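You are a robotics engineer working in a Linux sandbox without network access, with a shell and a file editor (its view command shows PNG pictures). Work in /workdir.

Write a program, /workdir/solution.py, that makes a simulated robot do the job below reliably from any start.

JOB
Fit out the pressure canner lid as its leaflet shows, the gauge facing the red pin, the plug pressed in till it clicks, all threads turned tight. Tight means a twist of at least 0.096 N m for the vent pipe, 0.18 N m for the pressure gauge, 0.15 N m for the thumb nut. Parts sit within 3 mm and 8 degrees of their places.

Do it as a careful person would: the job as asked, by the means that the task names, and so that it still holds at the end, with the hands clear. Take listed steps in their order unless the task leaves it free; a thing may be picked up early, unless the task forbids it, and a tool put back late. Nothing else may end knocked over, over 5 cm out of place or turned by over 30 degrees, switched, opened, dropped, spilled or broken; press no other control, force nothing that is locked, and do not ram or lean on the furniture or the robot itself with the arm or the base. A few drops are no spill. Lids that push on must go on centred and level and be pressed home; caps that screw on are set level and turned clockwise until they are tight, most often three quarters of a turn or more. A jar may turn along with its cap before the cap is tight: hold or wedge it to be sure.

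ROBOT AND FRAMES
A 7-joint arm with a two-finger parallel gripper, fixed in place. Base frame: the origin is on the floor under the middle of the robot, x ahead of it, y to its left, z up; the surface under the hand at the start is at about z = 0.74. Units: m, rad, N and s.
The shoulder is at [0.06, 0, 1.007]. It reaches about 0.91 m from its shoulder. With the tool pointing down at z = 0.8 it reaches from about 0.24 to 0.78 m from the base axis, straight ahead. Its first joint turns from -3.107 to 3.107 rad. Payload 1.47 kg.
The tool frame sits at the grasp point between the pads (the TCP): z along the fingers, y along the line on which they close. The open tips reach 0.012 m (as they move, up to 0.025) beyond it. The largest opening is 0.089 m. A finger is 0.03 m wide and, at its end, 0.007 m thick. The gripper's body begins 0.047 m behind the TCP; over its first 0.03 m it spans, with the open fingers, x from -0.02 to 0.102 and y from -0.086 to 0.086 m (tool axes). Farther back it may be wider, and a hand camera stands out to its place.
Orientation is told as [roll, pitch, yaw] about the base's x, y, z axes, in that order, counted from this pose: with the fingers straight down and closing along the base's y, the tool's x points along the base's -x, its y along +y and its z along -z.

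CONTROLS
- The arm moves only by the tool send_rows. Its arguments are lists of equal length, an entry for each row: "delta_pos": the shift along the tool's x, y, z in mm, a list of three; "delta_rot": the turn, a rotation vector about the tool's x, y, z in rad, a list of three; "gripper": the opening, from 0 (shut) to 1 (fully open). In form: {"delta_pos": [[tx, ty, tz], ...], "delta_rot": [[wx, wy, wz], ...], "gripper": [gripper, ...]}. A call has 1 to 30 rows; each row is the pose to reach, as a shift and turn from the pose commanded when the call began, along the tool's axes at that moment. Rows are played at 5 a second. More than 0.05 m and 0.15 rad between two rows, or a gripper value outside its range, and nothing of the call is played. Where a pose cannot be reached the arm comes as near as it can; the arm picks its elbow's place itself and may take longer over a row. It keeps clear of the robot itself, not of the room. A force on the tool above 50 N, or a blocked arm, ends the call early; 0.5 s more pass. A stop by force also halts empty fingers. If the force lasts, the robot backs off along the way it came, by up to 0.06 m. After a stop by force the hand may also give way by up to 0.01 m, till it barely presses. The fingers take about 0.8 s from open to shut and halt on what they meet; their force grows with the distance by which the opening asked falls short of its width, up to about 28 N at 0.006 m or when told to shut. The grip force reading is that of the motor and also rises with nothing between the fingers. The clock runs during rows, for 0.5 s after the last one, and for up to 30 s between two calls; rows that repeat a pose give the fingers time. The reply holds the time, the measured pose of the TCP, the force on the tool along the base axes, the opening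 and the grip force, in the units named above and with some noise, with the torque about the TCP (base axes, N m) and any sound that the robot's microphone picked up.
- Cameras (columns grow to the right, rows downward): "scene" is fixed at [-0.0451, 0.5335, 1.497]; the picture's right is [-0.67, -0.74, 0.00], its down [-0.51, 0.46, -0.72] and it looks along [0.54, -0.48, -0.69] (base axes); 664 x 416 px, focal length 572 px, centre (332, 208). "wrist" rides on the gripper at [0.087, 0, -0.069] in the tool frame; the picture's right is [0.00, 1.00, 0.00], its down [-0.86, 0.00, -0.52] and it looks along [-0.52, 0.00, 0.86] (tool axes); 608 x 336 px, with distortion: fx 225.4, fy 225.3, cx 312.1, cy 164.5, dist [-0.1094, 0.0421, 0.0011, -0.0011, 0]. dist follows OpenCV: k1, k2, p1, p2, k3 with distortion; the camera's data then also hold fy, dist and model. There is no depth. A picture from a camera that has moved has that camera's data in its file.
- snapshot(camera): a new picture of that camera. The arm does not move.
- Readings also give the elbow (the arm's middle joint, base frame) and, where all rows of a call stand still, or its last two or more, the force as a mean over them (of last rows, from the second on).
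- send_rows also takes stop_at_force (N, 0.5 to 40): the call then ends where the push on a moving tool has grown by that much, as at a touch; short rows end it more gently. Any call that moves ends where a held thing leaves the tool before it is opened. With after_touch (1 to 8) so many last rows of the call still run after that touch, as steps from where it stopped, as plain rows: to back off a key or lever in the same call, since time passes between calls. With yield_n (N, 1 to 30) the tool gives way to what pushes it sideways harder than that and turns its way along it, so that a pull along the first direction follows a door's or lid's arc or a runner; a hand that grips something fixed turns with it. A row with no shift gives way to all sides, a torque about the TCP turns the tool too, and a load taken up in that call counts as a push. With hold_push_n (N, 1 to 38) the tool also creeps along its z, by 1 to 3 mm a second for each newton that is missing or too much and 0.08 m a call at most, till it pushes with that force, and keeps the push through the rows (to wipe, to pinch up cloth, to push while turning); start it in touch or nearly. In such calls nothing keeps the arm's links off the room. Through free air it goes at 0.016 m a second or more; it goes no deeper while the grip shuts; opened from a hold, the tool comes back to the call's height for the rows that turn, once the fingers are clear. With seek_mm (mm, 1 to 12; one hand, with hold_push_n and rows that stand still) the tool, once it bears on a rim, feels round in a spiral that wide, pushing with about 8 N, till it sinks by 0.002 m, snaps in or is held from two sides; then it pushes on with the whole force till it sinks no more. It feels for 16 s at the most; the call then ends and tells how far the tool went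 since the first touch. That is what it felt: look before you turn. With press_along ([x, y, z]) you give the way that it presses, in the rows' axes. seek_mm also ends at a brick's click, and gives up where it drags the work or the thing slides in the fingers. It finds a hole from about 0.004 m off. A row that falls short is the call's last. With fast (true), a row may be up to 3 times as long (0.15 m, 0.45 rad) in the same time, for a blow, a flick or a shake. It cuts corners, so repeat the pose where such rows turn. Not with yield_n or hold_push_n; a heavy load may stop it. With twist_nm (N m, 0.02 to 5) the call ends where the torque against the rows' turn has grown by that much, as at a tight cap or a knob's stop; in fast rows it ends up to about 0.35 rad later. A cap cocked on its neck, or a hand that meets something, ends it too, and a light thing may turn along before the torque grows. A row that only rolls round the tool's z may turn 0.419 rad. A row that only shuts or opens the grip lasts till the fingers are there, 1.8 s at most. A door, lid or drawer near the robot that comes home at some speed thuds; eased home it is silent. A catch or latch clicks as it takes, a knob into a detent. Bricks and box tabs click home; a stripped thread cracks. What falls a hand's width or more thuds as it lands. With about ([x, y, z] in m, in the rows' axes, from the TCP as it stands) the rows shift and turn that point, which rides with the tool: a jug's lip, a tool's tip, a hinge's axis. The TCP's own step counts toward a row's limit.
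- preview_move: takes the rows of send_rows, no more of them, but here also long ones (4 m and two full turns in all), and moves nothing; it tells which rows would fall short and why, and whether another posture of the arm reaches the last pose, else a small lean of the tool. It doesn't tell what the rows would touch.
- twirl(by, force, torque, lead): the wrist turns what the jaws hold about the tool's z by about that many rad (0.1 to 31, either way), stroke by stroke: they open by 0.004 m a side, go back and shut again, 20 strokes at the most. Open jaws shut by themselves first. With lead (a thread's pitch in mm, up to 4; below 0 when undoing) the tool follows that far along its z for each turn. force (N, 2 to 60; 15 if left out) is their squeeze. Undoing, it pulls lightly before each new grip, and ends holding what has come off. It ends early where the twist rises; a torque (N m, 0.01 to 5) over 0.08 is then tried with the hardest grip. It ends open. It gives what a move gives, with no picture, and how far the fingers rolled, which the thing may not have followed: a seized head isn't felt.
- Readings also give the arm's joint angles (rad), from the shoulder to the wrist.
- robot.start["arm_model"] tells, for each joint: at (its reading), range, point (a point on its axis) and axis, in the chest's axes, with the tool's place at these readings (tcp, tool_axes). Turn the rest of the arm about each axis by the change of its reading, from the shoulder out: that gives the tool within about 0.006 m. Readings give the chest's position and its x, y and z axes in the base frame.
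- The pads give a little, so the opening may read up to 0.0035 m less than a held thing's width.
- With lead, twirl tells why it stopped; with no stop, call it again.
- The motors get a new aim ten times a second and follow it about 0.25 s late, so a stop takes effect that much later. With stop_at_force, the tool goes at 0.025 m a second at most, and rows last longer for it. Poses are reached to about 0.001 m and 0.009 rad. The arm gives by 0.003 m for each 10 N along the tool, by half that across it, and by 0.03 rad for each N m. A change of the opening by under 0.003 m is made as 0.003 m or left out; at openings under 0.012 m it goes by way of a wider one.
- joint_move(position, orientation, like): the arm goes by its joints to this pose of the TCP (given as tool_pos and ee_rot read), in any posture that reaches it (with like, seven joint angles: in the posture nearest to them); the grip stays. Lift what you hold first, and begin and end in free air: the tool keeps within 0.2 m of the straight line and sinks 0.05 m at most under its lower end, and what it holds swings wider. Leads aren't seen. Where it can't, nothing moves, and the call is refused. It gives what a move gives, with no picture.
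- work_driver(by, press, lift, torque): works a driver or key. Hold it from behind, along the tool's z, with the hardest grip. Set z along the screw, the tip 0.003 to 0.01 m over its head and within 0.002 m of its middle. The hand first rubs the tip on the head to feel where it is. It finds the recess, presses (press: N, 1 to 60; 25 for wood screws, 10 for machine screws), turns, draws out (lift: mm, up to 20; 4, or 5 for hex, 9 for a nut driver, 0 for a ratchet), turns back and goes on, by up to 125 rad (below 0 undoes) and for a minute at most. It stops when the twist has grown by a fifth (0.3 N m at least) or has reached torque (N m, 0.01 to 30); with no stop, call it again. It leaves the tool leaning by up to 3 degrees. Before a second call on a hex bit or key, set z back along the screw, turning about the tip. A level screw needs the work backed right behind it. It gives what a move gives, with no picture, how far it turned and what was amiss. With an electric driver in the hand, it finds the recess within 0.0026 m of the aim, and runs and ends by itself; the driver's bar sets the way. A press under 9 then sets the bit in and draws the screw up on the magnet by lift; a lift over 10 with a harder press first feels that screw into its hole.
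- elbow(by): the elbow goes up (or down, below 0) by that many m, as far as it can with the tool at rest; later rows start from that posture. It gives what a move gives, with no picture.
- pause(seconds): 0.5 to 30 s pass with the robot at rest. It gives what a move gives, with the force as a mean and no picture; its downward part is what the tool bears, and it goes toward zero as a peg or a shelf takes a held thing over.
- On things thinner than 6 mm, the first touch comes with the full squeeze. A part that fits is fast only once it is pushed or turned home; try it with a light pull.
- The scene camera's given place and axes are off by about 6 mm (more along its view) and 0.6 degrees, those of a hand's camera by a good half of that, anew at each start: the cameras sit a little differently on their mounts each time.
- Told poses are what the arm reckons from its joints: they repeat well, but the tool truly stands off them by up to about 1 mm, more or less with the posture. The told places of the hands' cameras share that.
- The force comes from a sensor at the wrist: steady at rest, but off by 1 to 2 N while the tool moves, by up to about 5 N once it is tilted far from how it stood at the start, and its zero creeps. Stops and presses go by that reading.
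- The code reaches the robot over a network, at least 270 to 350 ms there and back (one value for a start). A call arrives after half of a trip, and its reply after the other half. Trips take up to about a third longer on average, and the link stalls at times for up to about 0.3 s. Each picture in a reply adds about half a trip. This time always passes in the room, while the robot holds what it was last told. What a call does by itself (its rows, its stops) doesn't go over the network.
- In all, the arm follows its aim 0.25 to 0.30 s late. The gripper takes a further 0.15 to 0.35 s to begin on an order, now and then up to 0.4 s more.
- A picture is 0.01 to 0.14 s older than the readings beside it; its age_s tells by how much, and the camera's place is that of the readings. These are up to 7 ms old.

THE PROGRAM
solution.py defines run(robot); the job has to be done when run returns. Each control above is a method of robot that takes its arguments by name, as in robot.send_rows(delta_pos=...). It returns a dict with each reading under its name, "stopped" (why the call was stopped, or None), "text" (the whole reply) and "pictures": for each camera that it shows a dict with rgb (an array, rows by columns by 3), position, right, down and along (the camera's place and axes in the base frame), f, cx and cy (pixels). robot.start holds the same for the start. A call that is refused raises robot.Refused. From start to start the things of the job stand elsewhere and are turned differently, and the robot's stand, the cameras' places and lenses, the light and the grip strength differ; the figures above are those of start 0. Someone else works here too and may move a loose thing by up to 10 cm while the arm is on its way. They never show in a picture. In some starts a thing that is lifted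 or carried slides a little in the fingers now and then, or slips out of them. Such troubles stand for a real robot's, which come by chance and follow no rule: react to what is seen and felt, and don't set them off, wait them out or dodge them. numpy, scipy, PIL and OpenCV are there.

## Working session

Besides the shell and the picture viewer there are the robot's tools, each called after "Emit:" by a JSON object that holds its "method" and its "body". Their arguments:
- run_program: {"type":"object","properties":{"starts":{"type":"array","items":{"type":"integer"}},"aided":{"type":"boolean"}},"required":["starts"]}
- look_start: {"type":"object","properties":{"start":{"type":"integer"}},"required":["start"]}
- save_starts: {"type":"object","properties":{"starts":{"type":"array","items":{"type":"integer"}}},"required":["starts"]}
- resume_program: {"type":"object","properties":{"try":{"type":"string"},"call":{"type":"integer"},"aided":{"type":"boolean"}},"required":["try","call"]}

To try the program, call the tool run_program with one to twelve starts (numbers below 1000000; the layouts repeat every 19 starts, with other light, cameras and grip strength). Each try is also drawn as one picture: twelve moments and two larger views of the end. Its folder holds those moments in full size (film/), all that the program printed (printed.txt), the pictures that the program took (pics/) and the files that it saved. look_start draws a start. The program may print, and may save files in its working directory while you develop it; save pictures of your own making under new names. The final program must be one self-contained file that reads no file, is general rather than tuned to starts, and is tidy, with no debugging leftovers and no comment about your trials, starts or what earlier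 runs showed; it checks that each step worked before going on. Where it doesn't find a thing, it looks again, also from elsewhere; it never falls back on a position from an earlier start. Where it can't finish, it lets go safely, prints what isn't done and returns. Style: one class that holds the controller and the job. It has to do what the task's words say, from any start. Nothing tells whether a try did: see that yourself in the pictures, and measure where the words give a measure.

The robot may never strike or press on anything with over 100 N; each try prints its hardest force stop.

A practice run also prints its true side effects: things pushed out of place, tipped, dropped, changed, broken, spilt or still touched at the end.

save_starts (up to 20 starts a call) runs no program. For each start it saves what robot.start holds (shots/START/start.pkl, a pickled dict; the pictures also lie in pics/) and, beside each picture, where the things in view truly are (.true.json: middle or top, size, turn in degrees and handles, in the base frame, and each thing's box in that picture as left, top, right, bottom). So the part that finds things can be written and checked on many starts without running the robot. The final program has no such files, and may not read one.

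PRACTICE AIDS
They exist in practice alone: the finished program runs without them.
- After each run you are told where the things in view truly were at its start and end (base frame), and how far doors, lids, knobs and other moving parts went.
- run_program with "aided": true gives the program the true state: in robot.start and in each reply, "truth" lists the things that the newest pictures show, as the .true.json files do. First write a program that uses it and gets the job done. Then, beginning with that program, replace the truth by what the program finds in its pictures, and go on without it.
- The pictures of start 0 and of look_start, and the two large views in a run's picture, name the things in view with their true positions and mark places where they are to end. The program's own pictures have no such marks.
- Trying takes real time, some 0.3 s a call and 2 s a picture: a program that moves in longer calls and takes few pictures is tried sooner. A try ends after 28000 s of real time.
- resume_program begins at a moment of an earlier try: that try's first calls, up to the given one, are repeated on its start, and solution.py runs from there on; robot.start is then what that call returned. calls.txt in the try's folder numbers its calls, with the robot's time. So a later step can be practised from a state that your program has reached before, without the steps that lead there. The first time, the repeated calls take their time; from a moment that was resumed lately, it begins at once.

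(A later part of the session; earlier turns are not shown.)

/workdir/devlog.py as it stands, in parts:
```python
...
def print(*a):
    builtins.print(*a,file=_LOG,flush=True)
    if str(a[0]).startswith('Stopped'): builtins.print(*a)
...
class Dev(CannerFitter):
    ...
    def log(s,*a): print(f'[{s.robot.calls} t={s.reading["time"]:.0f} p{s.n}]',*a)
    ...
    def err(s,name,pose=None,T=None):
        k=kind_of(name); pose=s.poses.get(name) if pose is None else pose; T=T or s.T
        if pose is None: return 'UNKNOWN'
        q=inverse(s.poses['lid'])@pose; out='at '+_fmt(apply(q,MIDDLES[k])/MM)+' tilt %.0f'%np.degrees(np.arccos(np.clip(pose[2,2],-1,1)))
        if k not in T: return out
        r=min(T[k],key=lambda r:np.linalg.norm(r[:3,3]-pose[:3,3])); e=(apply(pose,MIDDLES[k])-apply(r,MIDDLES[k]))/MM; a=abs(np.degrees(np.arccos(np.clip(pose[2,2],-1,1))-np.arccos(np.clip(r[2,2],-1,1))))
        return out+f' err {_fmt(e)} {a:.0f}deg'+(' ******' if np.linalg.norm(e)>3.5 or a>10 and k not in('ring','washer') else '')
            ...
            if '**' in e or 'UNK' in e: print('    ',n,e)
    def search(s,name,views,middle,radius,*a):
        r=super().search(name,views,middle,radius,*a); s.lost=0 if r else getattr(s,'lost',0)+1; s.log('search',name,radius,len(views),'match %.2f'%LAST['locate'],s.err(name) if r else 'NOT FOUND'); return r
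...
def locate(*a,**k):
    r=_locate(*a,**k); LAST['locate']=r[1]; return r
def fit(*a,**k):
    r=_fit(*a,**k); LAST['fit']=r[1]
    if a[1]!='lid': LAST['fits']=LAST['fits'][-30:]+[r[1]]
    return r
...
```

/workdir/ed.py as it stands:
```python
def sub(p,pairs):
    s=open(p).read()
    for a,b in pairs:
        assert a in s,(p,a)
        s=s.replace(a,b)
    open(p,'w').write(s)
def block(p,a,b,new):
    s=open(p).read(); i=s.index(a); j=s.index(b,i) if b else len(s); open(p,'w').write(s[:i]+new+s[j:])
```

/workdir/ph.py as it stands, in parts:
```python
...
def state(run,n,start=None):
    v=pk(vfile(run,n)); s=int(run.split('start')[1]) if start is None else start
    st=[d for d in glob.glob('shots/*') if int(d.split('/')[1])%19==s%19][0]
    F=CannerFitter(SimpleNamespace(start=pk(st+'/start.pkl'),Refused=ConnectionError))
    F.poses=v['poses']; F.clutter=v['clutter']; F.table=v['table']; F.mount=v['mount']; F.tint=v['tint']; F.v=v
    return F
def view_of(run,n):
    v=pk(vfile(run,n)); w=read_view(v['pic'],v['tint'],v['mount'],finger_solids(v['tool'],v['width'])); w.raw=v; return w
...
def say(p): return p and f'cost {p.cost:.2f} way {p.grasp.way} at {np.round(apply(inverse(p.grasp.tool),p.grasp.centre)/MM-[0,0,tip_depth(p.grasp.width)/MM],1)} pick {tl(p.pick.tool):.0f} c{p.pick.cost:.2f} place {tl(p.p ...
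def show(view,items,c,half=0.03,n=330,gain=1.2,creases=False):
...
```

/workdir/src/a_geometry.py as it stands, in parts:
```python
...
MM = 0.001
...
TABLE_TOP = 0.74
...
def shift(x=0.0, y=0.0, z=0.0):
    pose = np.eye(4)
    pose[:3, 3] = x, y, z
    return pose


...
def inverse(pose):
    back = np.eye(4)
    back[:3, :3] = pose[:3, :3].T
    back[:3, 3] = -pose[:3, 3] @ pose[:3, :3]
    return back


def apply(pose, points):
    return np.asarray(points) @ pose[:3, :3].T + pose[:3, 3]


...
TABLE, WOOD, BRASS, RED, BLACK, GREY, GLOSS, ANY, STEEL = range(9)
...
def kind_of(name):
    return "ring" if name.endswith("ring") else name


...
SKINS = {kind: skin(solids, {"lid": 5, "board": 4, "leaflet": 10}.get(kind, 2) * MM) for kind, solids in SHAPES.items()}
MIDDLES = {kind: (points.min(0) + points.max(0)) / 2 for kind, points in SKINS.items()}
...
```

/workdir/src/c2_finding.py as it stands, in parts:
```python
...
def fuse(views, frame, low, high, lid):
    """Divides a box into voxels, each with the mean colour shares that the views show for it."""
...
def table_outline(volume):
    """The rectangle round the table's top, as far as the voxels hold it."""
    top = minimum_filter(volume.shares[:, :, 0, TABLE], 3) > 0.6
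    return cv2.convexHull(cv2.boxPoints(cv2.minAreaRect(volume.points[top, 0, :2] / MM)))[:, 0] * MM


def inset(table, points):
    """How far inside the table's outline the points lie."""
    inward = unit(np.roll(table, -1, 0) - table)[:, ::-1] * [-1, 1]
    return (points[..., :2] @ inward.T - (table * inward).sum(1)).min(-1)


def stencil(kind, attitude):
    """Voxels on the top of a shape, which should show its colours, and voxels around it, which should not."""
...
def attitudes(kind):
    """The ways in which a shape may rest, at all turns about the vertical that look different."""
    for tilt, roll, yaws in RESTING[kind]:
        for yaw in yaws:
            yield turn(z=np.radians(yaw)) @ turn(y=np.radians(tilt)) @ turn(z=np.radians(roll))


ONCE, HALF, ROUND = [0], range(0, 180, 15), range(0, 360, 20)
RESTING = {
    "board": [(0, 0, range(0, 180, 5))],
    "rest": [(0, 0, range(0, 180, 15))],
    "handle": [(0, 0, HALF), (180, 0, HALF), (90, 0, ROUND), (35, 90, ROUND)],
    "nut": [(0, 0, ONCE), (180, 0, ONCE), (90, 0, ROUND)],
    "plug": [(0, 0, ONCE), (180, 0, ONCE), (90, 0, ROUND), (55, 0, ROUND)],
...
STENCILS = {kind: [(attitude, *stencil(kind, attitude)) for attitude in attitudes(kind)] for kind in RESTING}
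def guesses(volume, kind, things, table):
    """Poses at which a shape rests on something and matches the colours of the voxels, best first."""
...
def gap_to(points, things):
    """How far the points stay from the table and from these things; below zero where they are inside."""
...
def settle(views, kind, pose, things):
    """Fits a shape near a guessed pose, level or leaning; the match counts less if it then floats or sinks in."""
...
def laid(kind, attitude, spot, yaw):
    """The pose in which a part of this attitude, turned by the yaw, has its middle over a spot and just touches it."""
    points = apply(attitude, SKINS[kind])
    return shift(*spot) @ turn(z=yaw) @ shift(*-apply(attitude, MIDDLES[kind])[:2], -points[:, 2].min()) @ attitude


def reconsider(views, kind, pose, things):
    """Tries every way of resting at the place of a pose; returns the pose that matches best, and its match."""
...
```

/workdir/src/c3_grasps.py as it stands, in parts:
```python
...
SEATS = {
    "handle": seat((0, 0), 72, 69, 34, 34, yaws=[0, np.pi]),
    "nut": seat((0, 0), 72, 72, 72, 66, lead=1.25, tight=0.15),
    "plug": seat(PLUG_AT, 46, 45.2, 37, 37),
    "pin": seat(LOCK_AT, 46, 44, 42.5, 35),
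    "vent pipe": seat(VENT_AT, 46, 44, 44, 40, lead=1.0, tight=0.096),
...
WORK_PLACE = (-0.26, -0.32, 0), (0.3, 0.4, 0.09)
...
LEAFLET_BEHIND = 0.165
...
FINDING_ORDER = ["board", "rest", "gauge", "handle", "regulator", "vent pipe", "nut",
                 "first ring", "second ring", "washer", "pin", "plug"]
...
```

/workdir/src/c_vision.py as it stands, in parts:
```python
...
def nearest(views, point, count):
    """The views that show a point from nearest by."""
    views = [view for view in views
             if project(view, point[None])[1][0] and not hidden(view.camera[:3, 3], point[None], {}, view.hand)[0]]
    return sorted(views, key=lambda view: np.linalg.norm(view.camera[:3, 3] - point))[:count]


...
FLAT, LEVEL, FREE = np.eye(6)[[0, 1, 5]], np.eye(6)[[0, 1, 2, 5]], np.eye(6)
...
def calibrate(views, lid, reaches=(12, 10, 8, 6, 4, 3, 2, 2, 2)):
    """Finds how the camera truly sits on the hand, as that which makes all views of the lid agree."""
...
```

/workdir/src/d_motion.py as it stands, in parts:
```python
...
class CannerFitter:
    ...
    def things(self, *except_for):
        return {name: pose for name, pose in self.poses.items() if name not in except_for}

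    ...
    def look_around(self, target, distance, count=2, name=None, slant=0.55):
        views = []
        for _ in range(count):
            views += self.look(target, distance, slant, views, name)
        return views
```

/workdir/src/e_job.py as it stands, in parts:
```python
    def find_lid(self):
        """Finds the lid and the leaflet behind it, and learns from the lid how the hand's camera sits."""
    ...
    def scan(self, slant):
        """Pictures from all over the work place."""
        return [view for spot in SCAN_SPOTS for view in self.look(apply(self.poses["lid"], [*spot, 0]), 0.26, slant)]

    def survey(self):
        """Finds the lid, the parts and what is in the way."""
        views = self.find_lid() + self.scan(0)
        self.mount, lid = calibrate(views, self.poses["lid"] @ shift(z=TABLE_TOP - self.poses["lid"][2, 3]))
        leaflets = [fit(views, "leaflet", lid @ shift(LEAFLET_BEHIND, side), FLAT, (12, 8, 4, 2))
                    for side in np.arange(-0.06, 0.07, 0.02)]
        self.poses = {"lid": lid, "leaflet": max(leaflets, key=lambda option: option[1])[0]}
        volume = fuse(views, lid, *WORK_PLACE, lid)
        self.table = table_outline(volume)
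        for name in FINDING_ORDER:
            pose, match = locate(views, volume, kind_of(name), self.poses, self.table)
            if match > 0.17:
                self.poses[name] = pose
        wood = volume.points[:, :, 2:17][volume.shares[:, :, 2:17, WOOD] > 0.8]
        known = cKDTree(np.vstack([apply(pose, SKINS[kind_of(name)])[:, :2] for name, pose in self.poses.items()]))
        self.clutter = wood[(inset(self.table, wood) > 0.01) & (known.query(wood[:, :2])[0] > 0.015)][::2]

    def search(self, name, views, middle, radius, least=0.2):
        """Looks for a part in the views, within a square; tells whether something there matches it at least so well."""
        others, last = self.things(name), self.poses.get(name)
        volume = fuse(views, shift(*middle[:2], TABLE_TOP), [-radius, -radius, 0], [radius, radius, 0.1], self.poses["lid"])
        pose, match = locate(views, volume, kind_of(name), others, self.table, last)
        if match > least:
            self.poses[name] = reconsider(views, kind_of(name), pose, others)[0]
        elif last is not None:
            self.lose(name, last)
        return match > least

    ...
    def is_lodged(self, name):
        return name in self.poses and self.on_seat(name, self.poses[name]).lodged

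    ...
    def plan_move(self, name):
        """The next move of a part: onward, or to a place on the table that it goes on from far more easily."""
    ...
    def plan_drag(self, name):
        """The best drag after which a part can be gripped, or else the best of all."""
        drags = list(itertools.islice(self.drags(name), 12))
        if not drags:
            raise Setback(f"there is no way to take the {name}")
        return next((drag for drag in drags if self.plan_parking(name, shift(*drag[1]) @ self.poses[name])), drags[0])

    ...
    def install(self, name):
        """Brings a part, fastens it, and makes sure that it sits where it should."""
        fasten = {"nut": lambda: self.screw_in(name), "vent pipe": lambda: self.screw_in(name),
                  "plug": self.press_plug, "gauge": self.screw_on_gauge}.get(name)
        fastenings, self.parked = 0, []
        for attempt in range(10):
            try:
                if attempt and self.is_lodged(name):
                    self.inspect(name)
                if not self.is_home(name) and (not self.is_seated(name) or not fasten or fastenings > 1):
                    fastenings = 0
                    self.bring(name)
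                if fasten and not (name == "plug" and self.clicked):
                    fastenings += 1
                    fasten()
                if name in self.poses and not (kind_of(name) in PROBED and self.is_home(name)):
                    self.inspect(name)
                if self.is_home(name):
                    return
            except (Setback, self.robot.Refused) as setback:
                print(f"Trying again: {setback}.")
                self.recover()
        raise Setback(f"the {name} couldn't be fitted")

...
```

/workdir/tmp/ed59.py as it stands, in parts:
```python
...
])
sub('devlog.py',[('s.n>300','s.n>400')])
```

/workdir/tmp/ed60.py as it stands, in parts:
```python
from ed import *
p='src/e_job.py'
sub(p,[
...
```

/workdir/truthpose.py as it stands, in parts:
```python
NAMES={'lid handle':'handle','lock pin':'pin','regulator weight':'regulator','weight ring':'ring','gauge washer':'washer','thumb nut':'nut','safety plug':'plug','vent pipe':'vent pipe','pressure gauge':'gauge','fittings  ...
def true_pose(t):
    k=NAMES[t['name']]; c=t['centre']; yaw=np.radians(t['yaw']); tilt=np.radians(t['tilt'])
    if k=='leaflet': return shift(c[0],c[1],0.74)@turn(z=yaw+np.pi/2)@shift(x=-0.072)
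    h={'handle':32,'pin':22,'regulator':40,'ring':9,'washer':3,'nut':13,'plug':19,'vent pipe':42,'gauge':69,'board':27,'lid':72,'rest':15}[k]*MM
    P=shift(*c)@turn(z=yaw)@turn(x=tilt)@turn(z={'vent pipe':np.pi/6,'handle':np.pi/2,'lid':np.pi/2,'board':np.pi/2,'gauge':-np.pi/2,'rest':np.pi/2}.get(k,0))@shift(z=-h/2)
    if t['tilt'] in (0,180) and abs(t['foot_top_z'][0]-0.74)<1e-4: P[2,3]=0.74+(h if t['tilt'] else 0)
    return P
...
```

Emit:
{"method": "run_program", "body": {"starts": [162,163,164,165], "aided": true}}

```text
start 162: the program ran to its end; ended at 2193 s after 1009 calls; force stops 0; side effects: none; picture: runs/051_start162/film.png
truly, at the start (base frame, m): lid handle middle [0.278, 0.511, 0.756], turned -141.0 degrees; lock pin middle [0.666, 0.184, 0.751], turned -167.0 degrees; regulator weight middle [0.192, 0.462, 0.76], turned -61.0 degrees; weight ring middle [0.348, 0.502, 0.744], turned 127.0 degrees; weight ring middle [0.39, 0.632, 0.744], turned 179.0 degrees; gauge washer middle [0.203, 0.361, 0.756], turned -15.0 degrees; thumb nut middle [0.35, 0.574, 0.746], turned -149.0 degrees; safety plug middle [0.599, 0.124, 0.749], turned 87.0 degrees; vent pipe middle [0.702, 0.212, 0.75], turned 161.0 degrees; pressure gauge middle [0.494, 0.052, 0.75], turned 79.0 degrees; fittings board middle [0.576, 0.176, 0.753], turned -44.0 degrees; pressure canner lid middle [0.442, 0.315, 0.776], turned -45.0 degrees; canner lid leaflet middle [0.611, 0.483, 0.883], turned -45.0 degrees; washer rest middle [0.203, 0.361, 0.747], turned -15.0 degrees
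truly, at the end (base frame, m): lid handle middle [0.44, 0.315, 0.79], turned -45.0 degrees; lock pin middle [0.391, 0.266, 0.786], turned -170.0 degrees; regulator weight middle [0.461, 0.242, 0.82], turned 80.0 degrees; weight ring middle [0.349, 0.502, 0.744], turned 127.0 degrees; weight ring middle [0.456, 0.271, 0.792], turned 176.0 degrees; gauge washer middle [0.203, 0.361, 0.756], turned -15.0 degrees; thumb nut middle [0.441, 0.315, 0.812], turned -8.0 degrees; safety plug middle [0.367, 0.335, 0.787], turned -84.0 degrees; vent pipe middle [0.461, 0.241, 0.801], turned -114.0 degrees; pressure gauge middle [0.494, 0.052, 0.75], turned 79.0 degrees; short rail middle [0.295, 0.635, 0.762], turned -45.0 degrees; short rail middle [0.231, 0.571, 0.762], turned -45.0 degrees; long rail middle [0.231, 0.634, 0.762], turned -45.0 degrees; canner lid leaflet middle [0.611, 0.483, 0.883], turned -45.0 degrees; long rail middle [0.134, 0.474, 0.762], turned -45.0 degrees; long rail middle [0.102, 0.506, 0.762], turned -45.0 degrees
Stopped too many pictures

start 163: the program ran to its end; ended at 2629 s after 1179 calls; force stops 0; side effects: none; picture: runs/051_start163/film.png
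truly, at the start (base frame, m): lid handle middle [0.352, 0.591, 0.756], turned 147.0 degrees; lock pin middle [0.429, 0.133, 0.751], turned -45.0 degrees; regulator weight middle [0.314, 0.55, 0.76], turned -17.0 degrees; weight ring middle [0.337, 0.236, 0.744], turned 71.0 degrees; weight ring middle [0.395, 0.726, 0.744], turned 77.0 degrees; gauge washer middle [0.197, 0.376, 0.756], turned -45.0 degrees; thumb nut middle [0.168, 0.486, 0.746], turned -143.0 degrees; safety plug middle [0.594, 0.166, 0.749], turned -109.0 degrees; vent pipe middle [0.498, 0.226, 0.75], turned 159.0 degrees; pressure gauge middle [0.654, 0.315, 0.792], turned -45.0 degrees; washer rest middle [0.197, 0.376, 0.747], turned -45.0 degrees; pressure canner lid middle [0.442, 0.385, 0.776], turned -45.0 degrees; fittings board middle [0.597, 0.258, 0.753], turned -45.0 degrees; long rail middle [0.134, 0.544, 0.762], turned -45.0 degrees; long rail middle [0.102, 0.576, 0.762], turned -45.0 degrees
truly, at the end (base frame, m): lid handle middle [0.44, 0.384, 0.79], turned -47.0 degrees; lock pin middle [0.391, 0.334, 0.786], turned -58.0 degrees; regulator weight middle [0.46, 0.312, 0.82], turned -56.0 degrees; weight ring middle [0.46, 0.312, 0.82], turned 50.0 degrees; weight ring middle [0.46, 0.312, 0.811], turned 8.0 degrees; gauge washer middle [0.485, 0.432, 0.787], turned -80.0 degrees; thumb nut middle [0.44, 0.384, 0.812], turned -117.0 degrees; safety plug middle [0.366, 0.403, 0.787], turned -107.0 degrees; vent pipe middle [0.461, 0.311, 0.801], turned 18.0 degrees; pressure gauge middle [0.559, 0.483, 0.764], turned 80.0 degrees; long rail middle [0.231, 0.705, 0.762], turned -45.0 degrees; short rail middle [0.231, 0.641, 0.762], turned -45.0 degrees; short rail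 middle [0.295, 0.706, 0.762], turned -45.0 degrees; long rail middle [0.102, 0.576, 0.762], turned -45.0 degrees; long rail middle [0.134, 0.544, 0.762], turned -45.0 degrees; towel holder middle [0.046, 0.753, 0.749], turned -45.0 degrees
Stopped too many pictures

start 164: the program ran to its end; ended at 1805 s after 846 calls; force stops 0; side effects: cl pin on the floor; picture: runs/051_start164/film.png
truly, at the start (base frame, m): lid handle middle [0.145, 0.517, 0.756], turned 123.0 degrees; lock pin middle [0.377, 0.29, 0.751], turned 177.0 degrees; regulator weight middle [0.284, 0.313, 0.76], turned 89.0 degrees; weight ring middle [0.146, 0.605, 0.744], turned 21.0 degrees; weight ring middle [0.079, 0.727, 0.744], turned 42.0 degrees; gauge washer middle [0.145, 0.416, 0.756], turned 34.0 degrees; thumb nut middle [0.222, 0.314, 0.746], turned -18.0 degrees; safety plug middle [0.59, 0.496, 0.749], turned 164.0 degrees; vent pipe middle [0.582, 0.445, 0.755], turned -122.0 degrees; pressure gauge middle [0.513, 0.556, 0.768], turned 160.0 degrees; long rail middle [0.01, 0.38, 0.762], turned 0.0 degrees; washer rest middle [0.145, 0.416, 0.747], turned 34.0 degrees; long rail middle [-0.035, 0.38, 0.762], turned 0.0 degrees; short rail middle [0.01, 0.517, 0.762], turned 0.0 degrees; long rail middle [-0.035, 0.562, 0.762], turned 0.0 degrees; short rail middle [0.01, 0.608, 0.762], turned 0.0 degrees
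truly, at the end (base frame, m): lid handle middle [0.339, 0.479, 0.79], turned -179.0 degrees; regulator weight middle [0.284, 0.313, 0.76], turned 89.0 degrees; weight ring middle [0.146, 0.605, 0.744], turned 21.0 degrees; weight ring middle [0.079, 0.727, 0.744], turned 42.0 degrees; gauge washer middle [0.145, 0.416, 0.756], turned 34.0 degrees; thumb nut middle [0.34, 0.48, 0.812], turned 171.0 degrees; safety plug middle [0.274, 0.441, 0.787], turned -63.0 degrees; vent pipe middle [0.582, 0.445, 0.755], turned -122.0 degrees; pressure gauge middle [0.513, 0.556, 0.768], turned 160.0 degrees; short rail middle [0.01, 0.608, 0.762], turned 0.0 degrees; short rail middle [0.01, 0.517, 0.762], turned 0.0 degrees; long rail middle [-0.035, 0.562, 0.762], turned 0.0 degrees; washer rest middle [0.145, 0.416, 0.747], turned 34.0 degrees; canner lid leaflet middle [0.34, 0.724, 0.883], turned 0.0 degrees; long rail middle [0.01, 0.38, 0.762], turned 0.0 degrees; long rail middle [-0.035, 0.38, 0.762], turned 0.0 degrees
Stopped too many pictures

start 165: the program ran to its end; ended at 2264 s after 1054 calls; force stops 0; side effects: none; picture: runs/051_start165/film.png
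truly, at the start (base frame, m): lid handle middle [0.213, 0.771, 0.756], turned -140.0 degrees; lock pin middle [0.311, 0.178, 0.751], turned -149.0 degrees; regulator weight middle [0.114, 0.391, 0.76], turned 42.0 degrees; weight ring middle [0.211, 0.646, 0.744], turned -26.0 degrees; weight ring middle [0.098, 0.649, 0.744], turned -82.0 degrees; gauge washer middle [0.097, 0.545, 0.756], turned -50.0 degrees; thumb nut middle [0.169, 0.61, 0.746], turned -51.0 degrees; safety plug middle [0.348, 0.209, 0.749], turned 75.0 degrees; vent pipe middle [0.548, 0.346, 0.75], turned 15.0 degrees; pressure gauge middle [0.477, 0.348, 0.768], turned 76.0 degrees; long rail middle [-0.007, 0.615, 0.762], turned -45.0 degrees; long rail middle [-0.039, 0.647, 0.762], turned -45.0 degrees; washer rest middle [0.097, 0.545, 0.747], turned -50.0 degrees
truly, at the end (base frame, m): lid handle middle [0.3, 0.453, 0.79], turned 132.0 degrees; lock pin middle [0.25, 0.404, 0.786], turned 86.0 degrees; regulator weight middle [0.319, 0.379, 0.82], turned 52.0 degrees; weight ring middle [0.319, 0.378, 0.811], turned 116.0 degrees; weight ring middle [0.319, 0.378, 0.82], turned -109.0 degrees; gauge washer middle [0.095, 0.54, 0.747], turned -45.0 degrees; thumb nut middle [0.3, 0.452, 0.812], turned -126.0 degrees; safety plug middle [0.227, 0.472, 0.787], turned -90.0 degrees; pressure gauge middle [0.477, 0.349, 0.768], turned 76.0 degrees; washer rest middle [0.082, 0.553, 0.747], turned -47.0 degrees; long rail middle [-0.007, 0.615, 0.762], turned -45.0 degrees; short rail middle [0.09, 0.712, 0.762], turned -45.0 degrees; long rail middle [-0.039, 0.647, 0.762], turned -45.0 degrees; pressure canner lid middle [0.3, 0.452, 0.776], turned -45.0 degrees; long rail middle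 [0.09, 0.776, 0.762], turned -45.0 degrees; short rail middle [0.154, 0.776, 0.762], turned -45.0 degrees
Stopped, as the washer couldn't be fitted. Not done: washer, gauge.
```

```bash
cd /workdir && f(){ echo "=== $1"; grep 'Trying\|search\|DONE\|DRAG\|passed its' runs/051_start$1/log.txt | grep -v 'on seat' | sed 's/ q .*//; s/deg//; s/ yaw.*//; s/^\[[0-9]* t=[0-9]* /[/' | cut -c1-110 | awk '/NOT FOUND/{n++; if(n>3) next} !/NOT FOUND/{n=0} {print}' | awk -v p="$2" '$0~p{f=1} f' | head -$3; }; f 162 'DONE regulator' 25; f 163 'DONE washer' 25; f 164 'DONE plug' 8; f 165 'DONE second' 40; grep -c 'DROPPED' runs/051*/log.txt; grep -h 'Trying' runs/051*/log.txt | grep -v DROPPED | sort | uniq -c
```

```text
=== 162
[p161] DONE regulator at -37.6 -66.2 80.6 tilt 0 err -0.2 -0.1 -0.2 0
[p164] search first ring 0.06 3 match 0.61 at 188.7 260.1 5.3 tilt 0 err -0.8 0.5 0.0 0
Trying again: DROPPED first ring at -9.6 -24.7 100.5.
[p168] search first ring 0.16 3 match 0.11 NOT FOUND
[p178] search first ring 0.42 10 match 0.20 at 67.7 197.4 5.2 tilt 0 err -0.7 0.5 -0.1 0
[p181] search first ring 0.06 3 match 0.16 NOT FOUND
[p184] search first ring 0.16 3 match 0.16 NOT FOUND
[p194] search first ring 0.42 10 match 0.20 NOT FOUND
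=== 163
[p181] DONE washer 
[p184] search gauge 0.06 3 match 0.26 at 99.1 -201.5 53.8 tilt 0 err -0.4 0.8 1.7 0
Trying again: DROPPED gauge at 74.6 -51.7 59.2.
[p190] search gauge 0.16 3 match 0.25 at 74.6 -52.0 68.9 tilt 0 err -0.4 0.8 -0.2 0
[p193] search gauge 0.06 3 match 0.25 at 74.5 -52.1 68.5 tilt 0 err -0.4 0.6 -0.7 0
Trying again: the gauge slipped out of the fingers.
[p199] search gauge 0.16 3 match 0.16 NOT FOUND
[p209] search gauge 0.42 10 match 0.14 NOT FOUND
[p219] search gauge 0.42 10 match 0.17 NOT FOUND
=== 164
[p79] DONE plug at -38.2 66.2 46.7 tilt 0 err 1.0 -1.5 -0.6 0
[p82] search pin 0.06 3 match 0.62 at -190.0 -33.5 11.3 tilt 0 err 0.4 -0.6 0.0 0
Trying again: DROPPED pin at -94.0 -6.6 60.7.
[p86] search pin 0.16 3 match 0.03 NOT FOUND
[p96] search pin 0.42 10 match 0.03 NOT FOUND
[p106] search pin 0.42 10 match 0.03 NOT FOUND
=== 165
[p183] DONE second ring 
[p186] search washer 0.06 3 match 0.27 at -84.2 203.1 7.9 tilt 0 err 0.7 -1.5 0.9 0
Trying again: something is in the way of the washer.
[p190] search washer 0.06 3 match 0.27 at -84.1 203.2 7.8 tilt 0 err 0.7 -1.4 0.8 0
Trying again: something is in the way of the washer.
[p194] search washer 0.06 3 match 0.27 at -83.9 203.8 7.6 tilt 0 err 0.4 -1.8 0.7 0
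Trying again: something is in the way of the washer.
[p198] search washer 0.06 3 match 0.28 at -83.5 204.1 7.6 tilt 0 err 0.4 -1.4 0.6 0
Trying again: something is in the way of the washer.
[p202] search washer 0.06 3 match 0.26 at -83.3 204.3 7.8 tilt 0 err 0.5 -1.0 0.8 0
Trying again: something is in the way of the washer.
[p206] search washer 0.06 3 match 0.22 at -83.3 204.5 8.0 tilt 0 err 0.4 -2.0 1.1 0
Trying again: something is in the way of the washer.
[p210] search washer 0.06 3 match 0.26 at -83.4 205.0 7.6 tilt 0 err -0.1 -1.7 0.7 0
Trying again: something is in the way of the washer.
[p214] search washer 0.06 3 match 0.30 at -82.9 205.6 7.5 tilt 0 err 0.8 -1.8 0.6 0
Trying again: something is in the way of the washer.
[p218] search washer 0.06 3 match 0.23 at -82.6 206.0 7.9 tilt 0 err 0.8 -1.4 0.9 0
Trying again: something is in the way of the washer.
[p222] search washer 0.06 3 match 0.28 at -82.5 206.2 7.7 tilt 0 err 0.7 -1.2 0.7 0
Trying again: something is in the way of the washer.
runs/051_start162/log.txt:7
runs/051_start163/log.txt:10
runs/051_start164/log.txt:4
runs/051_start165/log.txt:8
     10 Trying again: something is in the way of the washer.
      1 Trying again: the fingers missed the vent pipe.
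      1 Trying again: the gauge slipped out of the fingers.
      1 Trying again: the nut slipped out of the fingers.
      1 Trying again: the plug doesn't go into its place.
      1 Trying again: the way is blocked.
```

```bash
cd /workdir && cat > tmp/three.py <<'E'
from ph import *
rows=[]
for run,name,rng in (('051_start162','ring',range(165,200)),('051_start163','gauge',range(196,230)),('051_start165','washer',range(183,192))):
    vs=[view_of(run,n) for n in rng]; F=state(run,rng[0])
    Ts=[true_pose(t) for v in vs for t in v.raw['truth'] if NAMES.get(t['name'])==name]
    T=max(Ts,key=lambda T:apply(T,MIDDLES[name])[2]) if name=='ring' else Ts[-1]
    c=apply(T,MIDDLES[name]); print(run,name,apply(inverse(F.poses['lid']),c)/MM,'tilt',np.degrees(np.arccos(T[2,2])),[t for v in vs for t in v.raw['truth'] if NAMES.get(t['name'])==name][-1])
    near=nearest(vs,c,6); print([rng[[id(x) for x in vs].index(id(v))] for v in near])
    rows.append(np.hstack([show(v,[],c,half=0.055,n=300) for v in near]))
cv2.imwrite('tmp/three.png',np.vstack(rows))
E
OMP_NUM_THREADS=1 PYTHONPATH=$PYTHONPATH:. python3 tmp/three.py; awk '/DONE second/{f=1} f' runs/051_start165/log.txt | head -24 | cut -c1-170; cat truthpose.py
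```

```text
051_start162 ring [-20.343 -42.255  52.767] tilt 123.00000000000001 {'name': 'weight ring', 'centre': [0.456, 0.271, 0.792], 'size': [0.038, 0.038, 0.009], 'yaw': 176.0, 'tilt': 123, 'foot_top_z': [0.768, 0.817]}
[193, 166, 177, 165, 167, 176]
051_start163 gauge [152.56  -16.949  24.15 ] tilt 68.0 {'name': 'pressure gauge', 'centre': [0.559, 0.483, 0.764], 'size': [0.052, 0.02, 0.069], 'yaw': 80.0, 'tilt': 68, 'foot_top_z': [0.725, 0.802]}
[197, 218, 208, 228, 198, 207]
051_start165 washer [-82.891 205.407   6.937] tilt 0.0 {'name': 'gauge washer', 'centre': [0.096, 0.538, 0.747], 'size': [0.024, 0.023, 0.003], 'yaw': -45.0, 'tilt': 0, 'foot_top_z': [0.746, 0.749]}
[187, 190, 188, 191, 189, 185]
[883 t=1921 p183] DONE second ring  yaw 74.5 
[893 t=1938 p186] search washer 0.06 3 match 0.27 at -84.2 203.1 7.9 tilt 0 err 0.7 -1.5 0.9 0deg
[893 t=1938 p186] plan washer 0>0 1.6s cost 5.71 way (0, 0) at -8.0 -0.0 -1.0 pick 0 c1.99 place 0 c1.08 q 1.0 0.5 -0.0 1.8 0.0 0.8 1.3
[893 t=1938 p186] plan washer 0>0 0.4s cost 7.15 way (0, 0) at -8.0 -0.0 0.0 pick 0 c1.99 place 0 c0.00 q 1.5 0.3 0.0 2.3 0.0 0.5 0.6
[898 t=1951 p187]    lowered short by 10.5
Trying again: something is in the way of the washer.
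[910 t=1974 p190] search washer 0.06 3 match 0.27 at -84.1 203.2 7.8 tilt 0 err 0.7 -1.4 0.8 0deg
[910 t=1974 p190] plan washer 0>0 1.5s cost 5.87 way (0, 0) at 12.0 -0.0 -1.0 pick 0 c1.91 place 0 c1.10 q 1.1 0.5 -0.0 1.8 0.0 0.8 -2.1
[910 t=1974 p190] plan washer 0>0 0.4s cost 7.31 way (0, 0) at 12.0 -0.0 0.0 pick 0 c1.91 place 0 c0.00 q 1.4 0.7 -0.0 1.7 0.0 0.8 -2.5
[915 t=1990 p191]    lowered short by 10.7
Trying again: something is in the way of the washer.
[927 t=2009 p194] search washer 0.06 3 match 0.27 at -83.9 203.8 7.6 tilt 0 err 0.4 -1.8 0.7 0deg
[927 t=2009 p194] plan washer 0>0 1.5s cost 8.53 way (0, 0) at -4.0 -0.0 -1.0 pick 0 c5.01 place 0 c1.10 q 1.0 0.5 -0.0 1.8 0.0 0.8 0.3
[927 t=2009 p194] plan washer 0>0 0.3s cost 7.07 way (0, 0) at -12.0 -0.0 0.0 pick 0 c1.67 place 0 c0.00 q 1.4 0.7 -0.0 1.6 0.0 0.8 -2.5
[932 t=2021 p195]    lowered short by 10.6
Trying again: something is in the way of the washer.
[944 t=2043 p198] search washer 0.06 3 match 0.28 at -83.5 204.1 7.6 tilt 0 err 0.4 -1.4 0.6 0deg
[944 t=2043 p198] plan washer 0>0 1.3s cost 8.35 way (0, 0) at 0.0 -0.0 -1.0 pick 0 c4.99 place 0 c1.10 q 1.0 0.5 -0.0 1.8 0.0 0.8 -2.1
[944 t=2043 p198] plan washer 0>0 0.3s cost 7.05 way (0, 0) at -8.0 -0.0 0.0 pick 0 c1.85 place 0 c0.00 q 1.5 0.3 0.0 2.3 0.0 0.5 -2.0
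[949 t=2059 p199]    lowered short by 10.8
Trying again: something is in the way of the washer.
[961 t=2078 p202] search washer 0.06 3 match 0.26 at -83.3 204.3 7.8 tilt 0 err 0.5 -1.0 0.8 0deg
[961 t=2078 p202] plan washer 0>0 1.3s cost 11.22 way (0, 0) at 0.0 -0.0 -1.0 pick 0 c7.91 place 0 c1.08 q 1.0 0.5 -0.0 1.8 0.0 0.8 1.3
[961 t=2078 p202] plan washer 0>0 0.3s cost 7.14 way (0, 0) at 8.0 -0.0 0.0 pick 0 c1.98 place 0 c0.00 q 1.5 0.3 0.0 2.3 0.0 0.5 1.2
NAMES={'lid handle':'handle','lock pin':'pin','regulator weight':'regulator','weight ring':'ring','gauge washer':'washer','thumb nut':'nut','safety plug':'plug','vent pipe':'vent pipe','pressure gauge':'gauge','fittings board':'board','pressure canner lid':'lid','washer rest':'rest','canner lid leaflet':'leaflet'}
def true_pose(t):
    k=NAMES[t['name']]; c=t['centre']; yaw=np.radians(t['yaw']); tilt=np.radians(t['tilt'])
    if k=='leaflet': return shift(c[0],c[1],0.74)@turn(z=yaw+np.pi/2)@shift(x=-0.072)
    h={'handle':32,'pin':22,'regulator':40,'ring':9,'washer':3,'nut':13,'plug':19,'vent pipe':42,'gauge':69,'board':27,'lid':72,'rest':15}[k]*MM
    P=shift(*c)@turn(z=yaw)@turn(x=tilt)@turn(z={'vent pipe':np.pi/6,'handle':np.pi/2,'lid':np.pi/2,'board':np.pi/2,'gauge':-np.pi/2,'rest':np.pi/2}.get(k,0))@shift(z=-h/2)
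    if t['tilt'] in (0,180) and abs(t['foot_top_z'][0]-0.74)<1e-4: P[2,3]=0.74+(h if t['tilt'] else 0)
    return P
def true_poses(truth,P):
    for t in truth:
        if t['name'] not in NAMES: continue
        k=NAMES[t['name']]; p=true_pose(t)
        if k=='ring':
            near=[n for n in ('first ring','second ring') if n in P and np.linalg.norm(P[n][:3,3]-p[:3,3])<0.005]
            free=[n for n in ('first ring','second ring') if n not in P]
            if not near+free: continue
            k=(near+free)[0]
        P[k]=p
    return P
```

View /workdir/tmp/three.png

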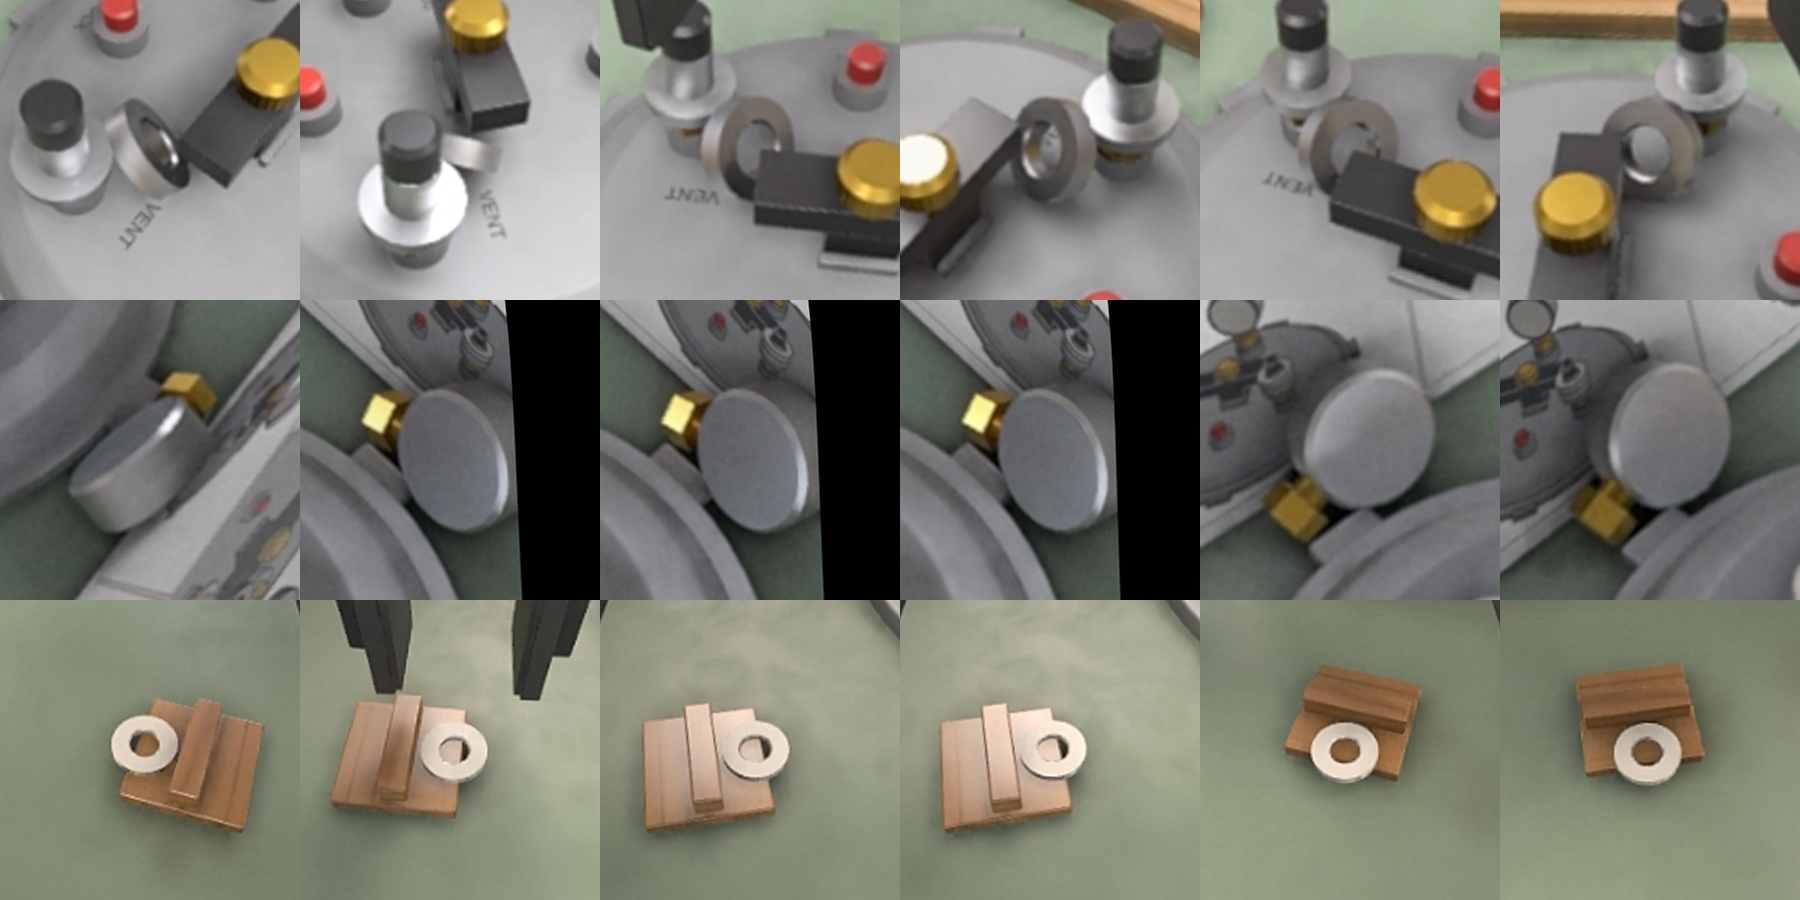

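```bash
cd /workdir && grep -h 'slipped' runs/03[0-2]*/log.txt runs/034*/log.txt runs/04[0135]*/log.txt runs/04[67]*/printed.txt | sort | uniq -c; ls -d runs/03[0-2]* runs/034* runs/04[013567]* | wc -l
cat > tmp/edge.py <<'E'
from ph import *
import ph
RESTING['ring']=[(0,0,ONCE),(30,0,ROUND),(60,0,ROUND),(90,0,HALF)]
RESTING['gauge']=RESTING['gauge']+[(65,90,ROUND)]
for k in ('ring','gauge'): STENCILS[k]=[(a,*stencil(k,a)) for a in attitudes(k)]
rows=[]
for run,name,sets in (('051_start162','first ring',[(range(165,168),0.16),(range(168,178),0.42)]),('051_start163','gauge',[(range(196,199),0.16),(range(199,209),0.42)])):
  for ns,rad in sets:
    vs=[view_of(run,n) for n in ns]; F=state(run,ns[0]); k=kind_of(name)
    Ts=[true_pose(t) for v in vs for t in v.raw['truth'] if NAMES.get(t['name'])==k]
    T=max(Ts,key=lambda T:apply(T,MIDDLES[k])[2]); c=apply(T,MIDDLES[k])
    mid=c if rad<0.2 else F.poses['lid'][:3,3]
    t=time.time(); vol=fuse(vs,shift(*mid[:2],TABLE_TOP),[-rad,-rad,0],[rad,rad,0.1],F.poses['lid'])
    g=guesses(vol,k,F.things(name),F.table)
    print(run,rad,'guesses',[('%.2f'%s,i,'%.0f'%np.degrees(np.arccos(p[2,2]))) for i,(s,p) in enumerate(g) if np.linalg.norm(apply(p,MIDDLES[k])-c)<0.015][:6],'top %.2f'%g[0][0])
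    p,m=locate(vs,vol,k,F.things(name),F.table); print('  locate %.2f'%m,(apply(p,MIDDLES[k])-c)/MM,'tilt %.0f'%np.degrees(np.arccos(p[2,2])),'%.0fs'%(time.time()-t))
    q,m=settle(nearest(vs,c,4),k,T,F.things(name)); print('  settle from truth %.2f'%m,(apply(q,MIDDLES[k])-c)/MM,'tilt %.0f'%np.degrees(np.arccos(q[2,2])),'gap',gap_to(apply(q,SKINS[k]),F.things(name)))
    r,m=reconsider(vs,k,laid(k,np.eye(4),[*c[:2],apply(T,SKINS[k])[:,2].min()],0),F.things(name)); print('  reconsider %.2f'%m,(apply(r,MIDDLES[k])-c)/MM,'tilt %.0f'%np.degrees(np.arccos(r[2,2])))
    near=(nearest(vs,c,3)*3)[:3]; rows.append(np.hstack([show(v,[(k,x)],c,half=0.05,n=290) for x in (p,r) for v in near]))
    if rad<0.2:
        F.poses[name]=r; F.reading=dict(F.reading); pl=F.plan_move(name); print('  plan',say(pl))
        if not pl:
            try: print('  drag',F.plan_drag(name)[1])
            except Setback as e: print('  ',e)
cv2.imwrite('tmp/edge.png',np.vstack(rows))
E
OMP_NUM_THREADS=1 PYTHONPATH=$PYTHONPATH:. timeout 560 python3 tmp/edge.py
```

```text
      3 Trying again: the first ring slipped out of the fingers.
      3 Trying again: the gauge slipped out of the fingers.
      1 Trying again: the handle slipped out of the fingers.
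      1 Trying again: the pin slipped out of the fingers.
      2 Trying again: the plug slipped out of the fingers.
      1 Trying again: the regulator slipped out of the fingers.
      3 Trying again: the second ring slipped out of the fingers.
      8 Trying again: the vent pipe slipped out of the fingers.
      1 Trying again: the washer slipped out of the fingers.
56
051_start162 0.16 guesses [] top 0.59
  locate 0.15 [ -4.435 -50.096  -2.348] tilt 60 1s
  settle from truth 0.15 [-2.457 -3.153 -1.412] tilt 123 gap 2.7755575615628914e-17
  reconsider 0.69 [ 1.615 -0.515 -0.15 ] tilt 60
  plan cost 5.24 way (0, 60) at [ 0. -0. -6.] pick 1 c1.49 place 60 c1.41 q [ 0.3  1.1  0.   0.9  0.4  2.1 -2.8]
051_start162 0.42 guesses [('0.33', 129, '90')] top 0.76
  locate 0.20 [-107.662  231.503  -47.583] tilt 0 5s
  settle from truth 0.11 [ 8.188 -6.694  0.909] tilt 123 gap -0.0030903348936656833
  reconsider 0.62 [-0.022 -0.757  0.288] tilt 60
051_start163 0.16 guesses [('0.43', 0, '90'), ('0.43', 1, '90'), ('0.38', 2, '90'), ('0.38', 3, '90'), ('0.34', 11, '65'), ('0.33', 12, '70')] top 0.43
  locate 0.16 [ 1.656  2.151 -6.315] tilt 80 1s
  settle from truth 0.00 [-0.953 -5.822 -8.665] tilt 68 gap -0.00791880812235668
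  reconsider 0.25 [ 1.658  2.111 -6.311] tilt 80
  plan None
   there is no way to take the gauge
051_start163 0.42 guesses [('0.36', 5, '90'), ('0.36', 6, '90'), ('0.36', 7, '90'), ('0.35', 9, '90'), ('0.31', 23, '70'), ('0.31', 28, '70')] top 0.39
  locate 0.14 [ 0.72   2.734 -8.718] tilt 85 5s
  settle from truth 0.03 [-0.083 -5.781 -4.306] tilt 68 gap -0.004731060763844885
  reconsider 0.22 [ 2.376  1.141 -6.858] tilt 82
```

View /workdir/tmp/edge.png

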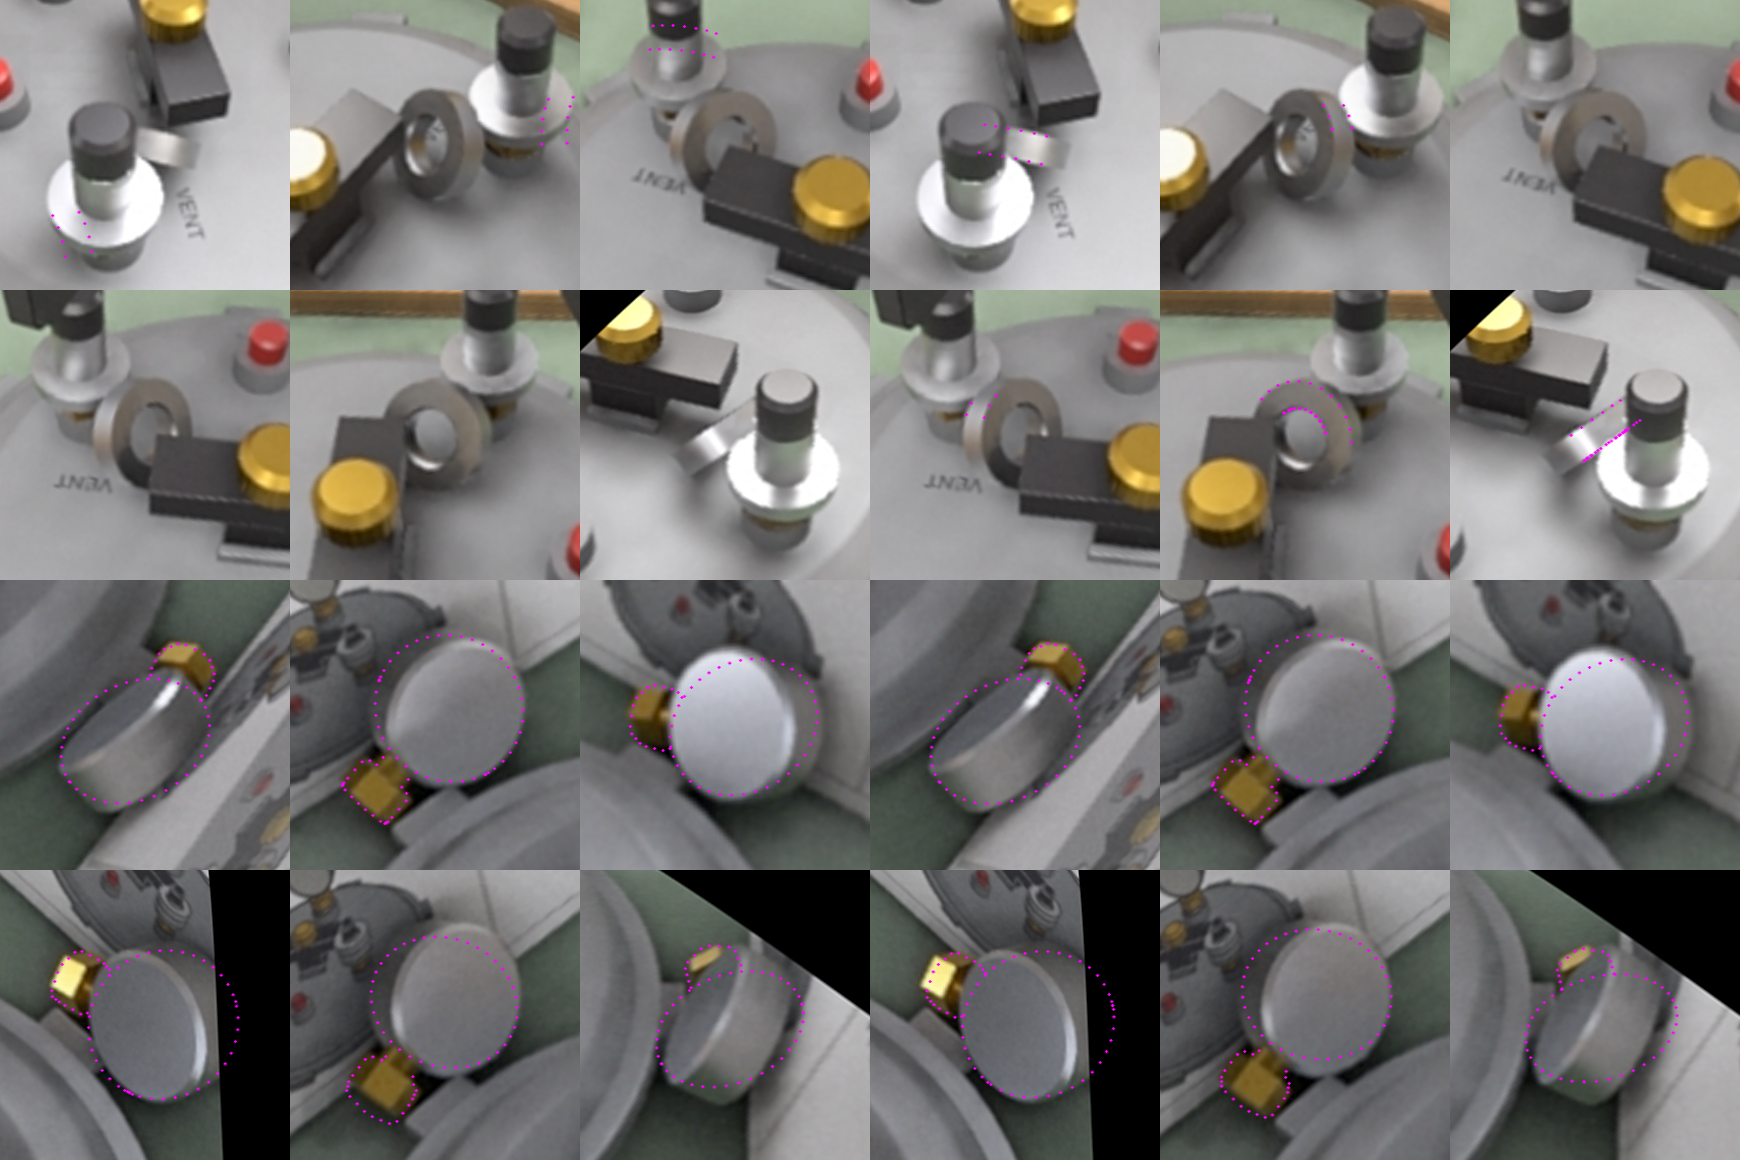

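```bash
cd /workdir && cat > tmp/ed61.py <<'E'
from ed import *
p='src/e_job.py'
block(p,'    def survey(','    def search(','''    def survey(self):
        """Finds the lid, the leaflet, the table and what lies on it."""
        views = self.find_lid() + self.scan(0)
        self.mount, lid = calibrate(views, self.poses["lid"] @ shift(z=TABLE_TOP - self.poses["lid"][2, 3]))
        leaflets = [fit(views, "leaflet", lid @ shift(LEAFLET_BEHIND, side), FLAT, (12, 8, 4, 2))
                    for side in np.arange(-0.06, 0.07, 0.02)]
        self.poses = {"lid": lid, "leaflet": max(leaflets, key=lambda option: option[1])[0]}
        self.take_stock(views)

    def take_stock(self, views):
        """Finds anew all that isn't on the lid yet, and what else is in the way."""
        loose = [name for name in FINDING_ORDER if name not in SEATS or not self.is_lodged(name)]
        self.poses = self.things(*loose)
        volume = fuse(views, self.poses["lid"], *WORK_PLACE, self.poses["lid"])
        if self.table is None:
            self.table = table_outline(volume)
        for name in loose:
            pose, match = locate(views, volume, kind_of(name), self.poses, self.table)
            if match > 0.17:
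                self.poses[name] = pose
        wood = volume.points[:, :, 2:17][volume.shares[:, :, 2:17, WOOD] > 0.8]
        known = cKDTree(np.vstack([apply(pose, SKINS[kind_of(name)])[:, :2] for name, pose in self.poses.items()]))
        self.clutter = wood[(inset(self.table, wood) > 0.01) & (known.query(wood[:, :2])[0] > 0.015)][::2]

''')
sub(p,[('''                if attempt and self.is_lodged(name):
''','''                if attempt % 3 == 2:
                    self.take_stock(self.scan(0.2) + self.look_around(apply(self.poses["lid"], [0, 0, 0.04]), 0.22))
                if attempt and self.is_lodged(name):
''')])
sub('devlog.py',[("    def search(s,","""    def take_stock(s,views):
        super().take_stock(views)
        if s.done:
            s.log('STOCK clutter',len(s.clutter))
            for n in FINDING_ORDER:
                if n not in s.done: print('    ',n,s.err(n,T=s.known))
    def search(s,""")])
E
PYTHONPATH=. python3 tmp/ed61.py
cat > tmp/exp52.py <<'E'
def go(F):
    for n in ('washer','gauge'): F.install(n); F.done.append(n)
E
python3 mkres.py 051_start165 183 tmp/exp52.py; sed -n 883,888p runs/051_start165/calls.txt
```

```text
  1823  39093 676290 solution.py
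resume at call 886
883 1928.3 s snapshot
884 1932.0 s joint_move
885 1933.3 s send_rows
886 1933.6 s snapshot
887 1936.7 s joint_move
888 1938.0 s send_rows
```

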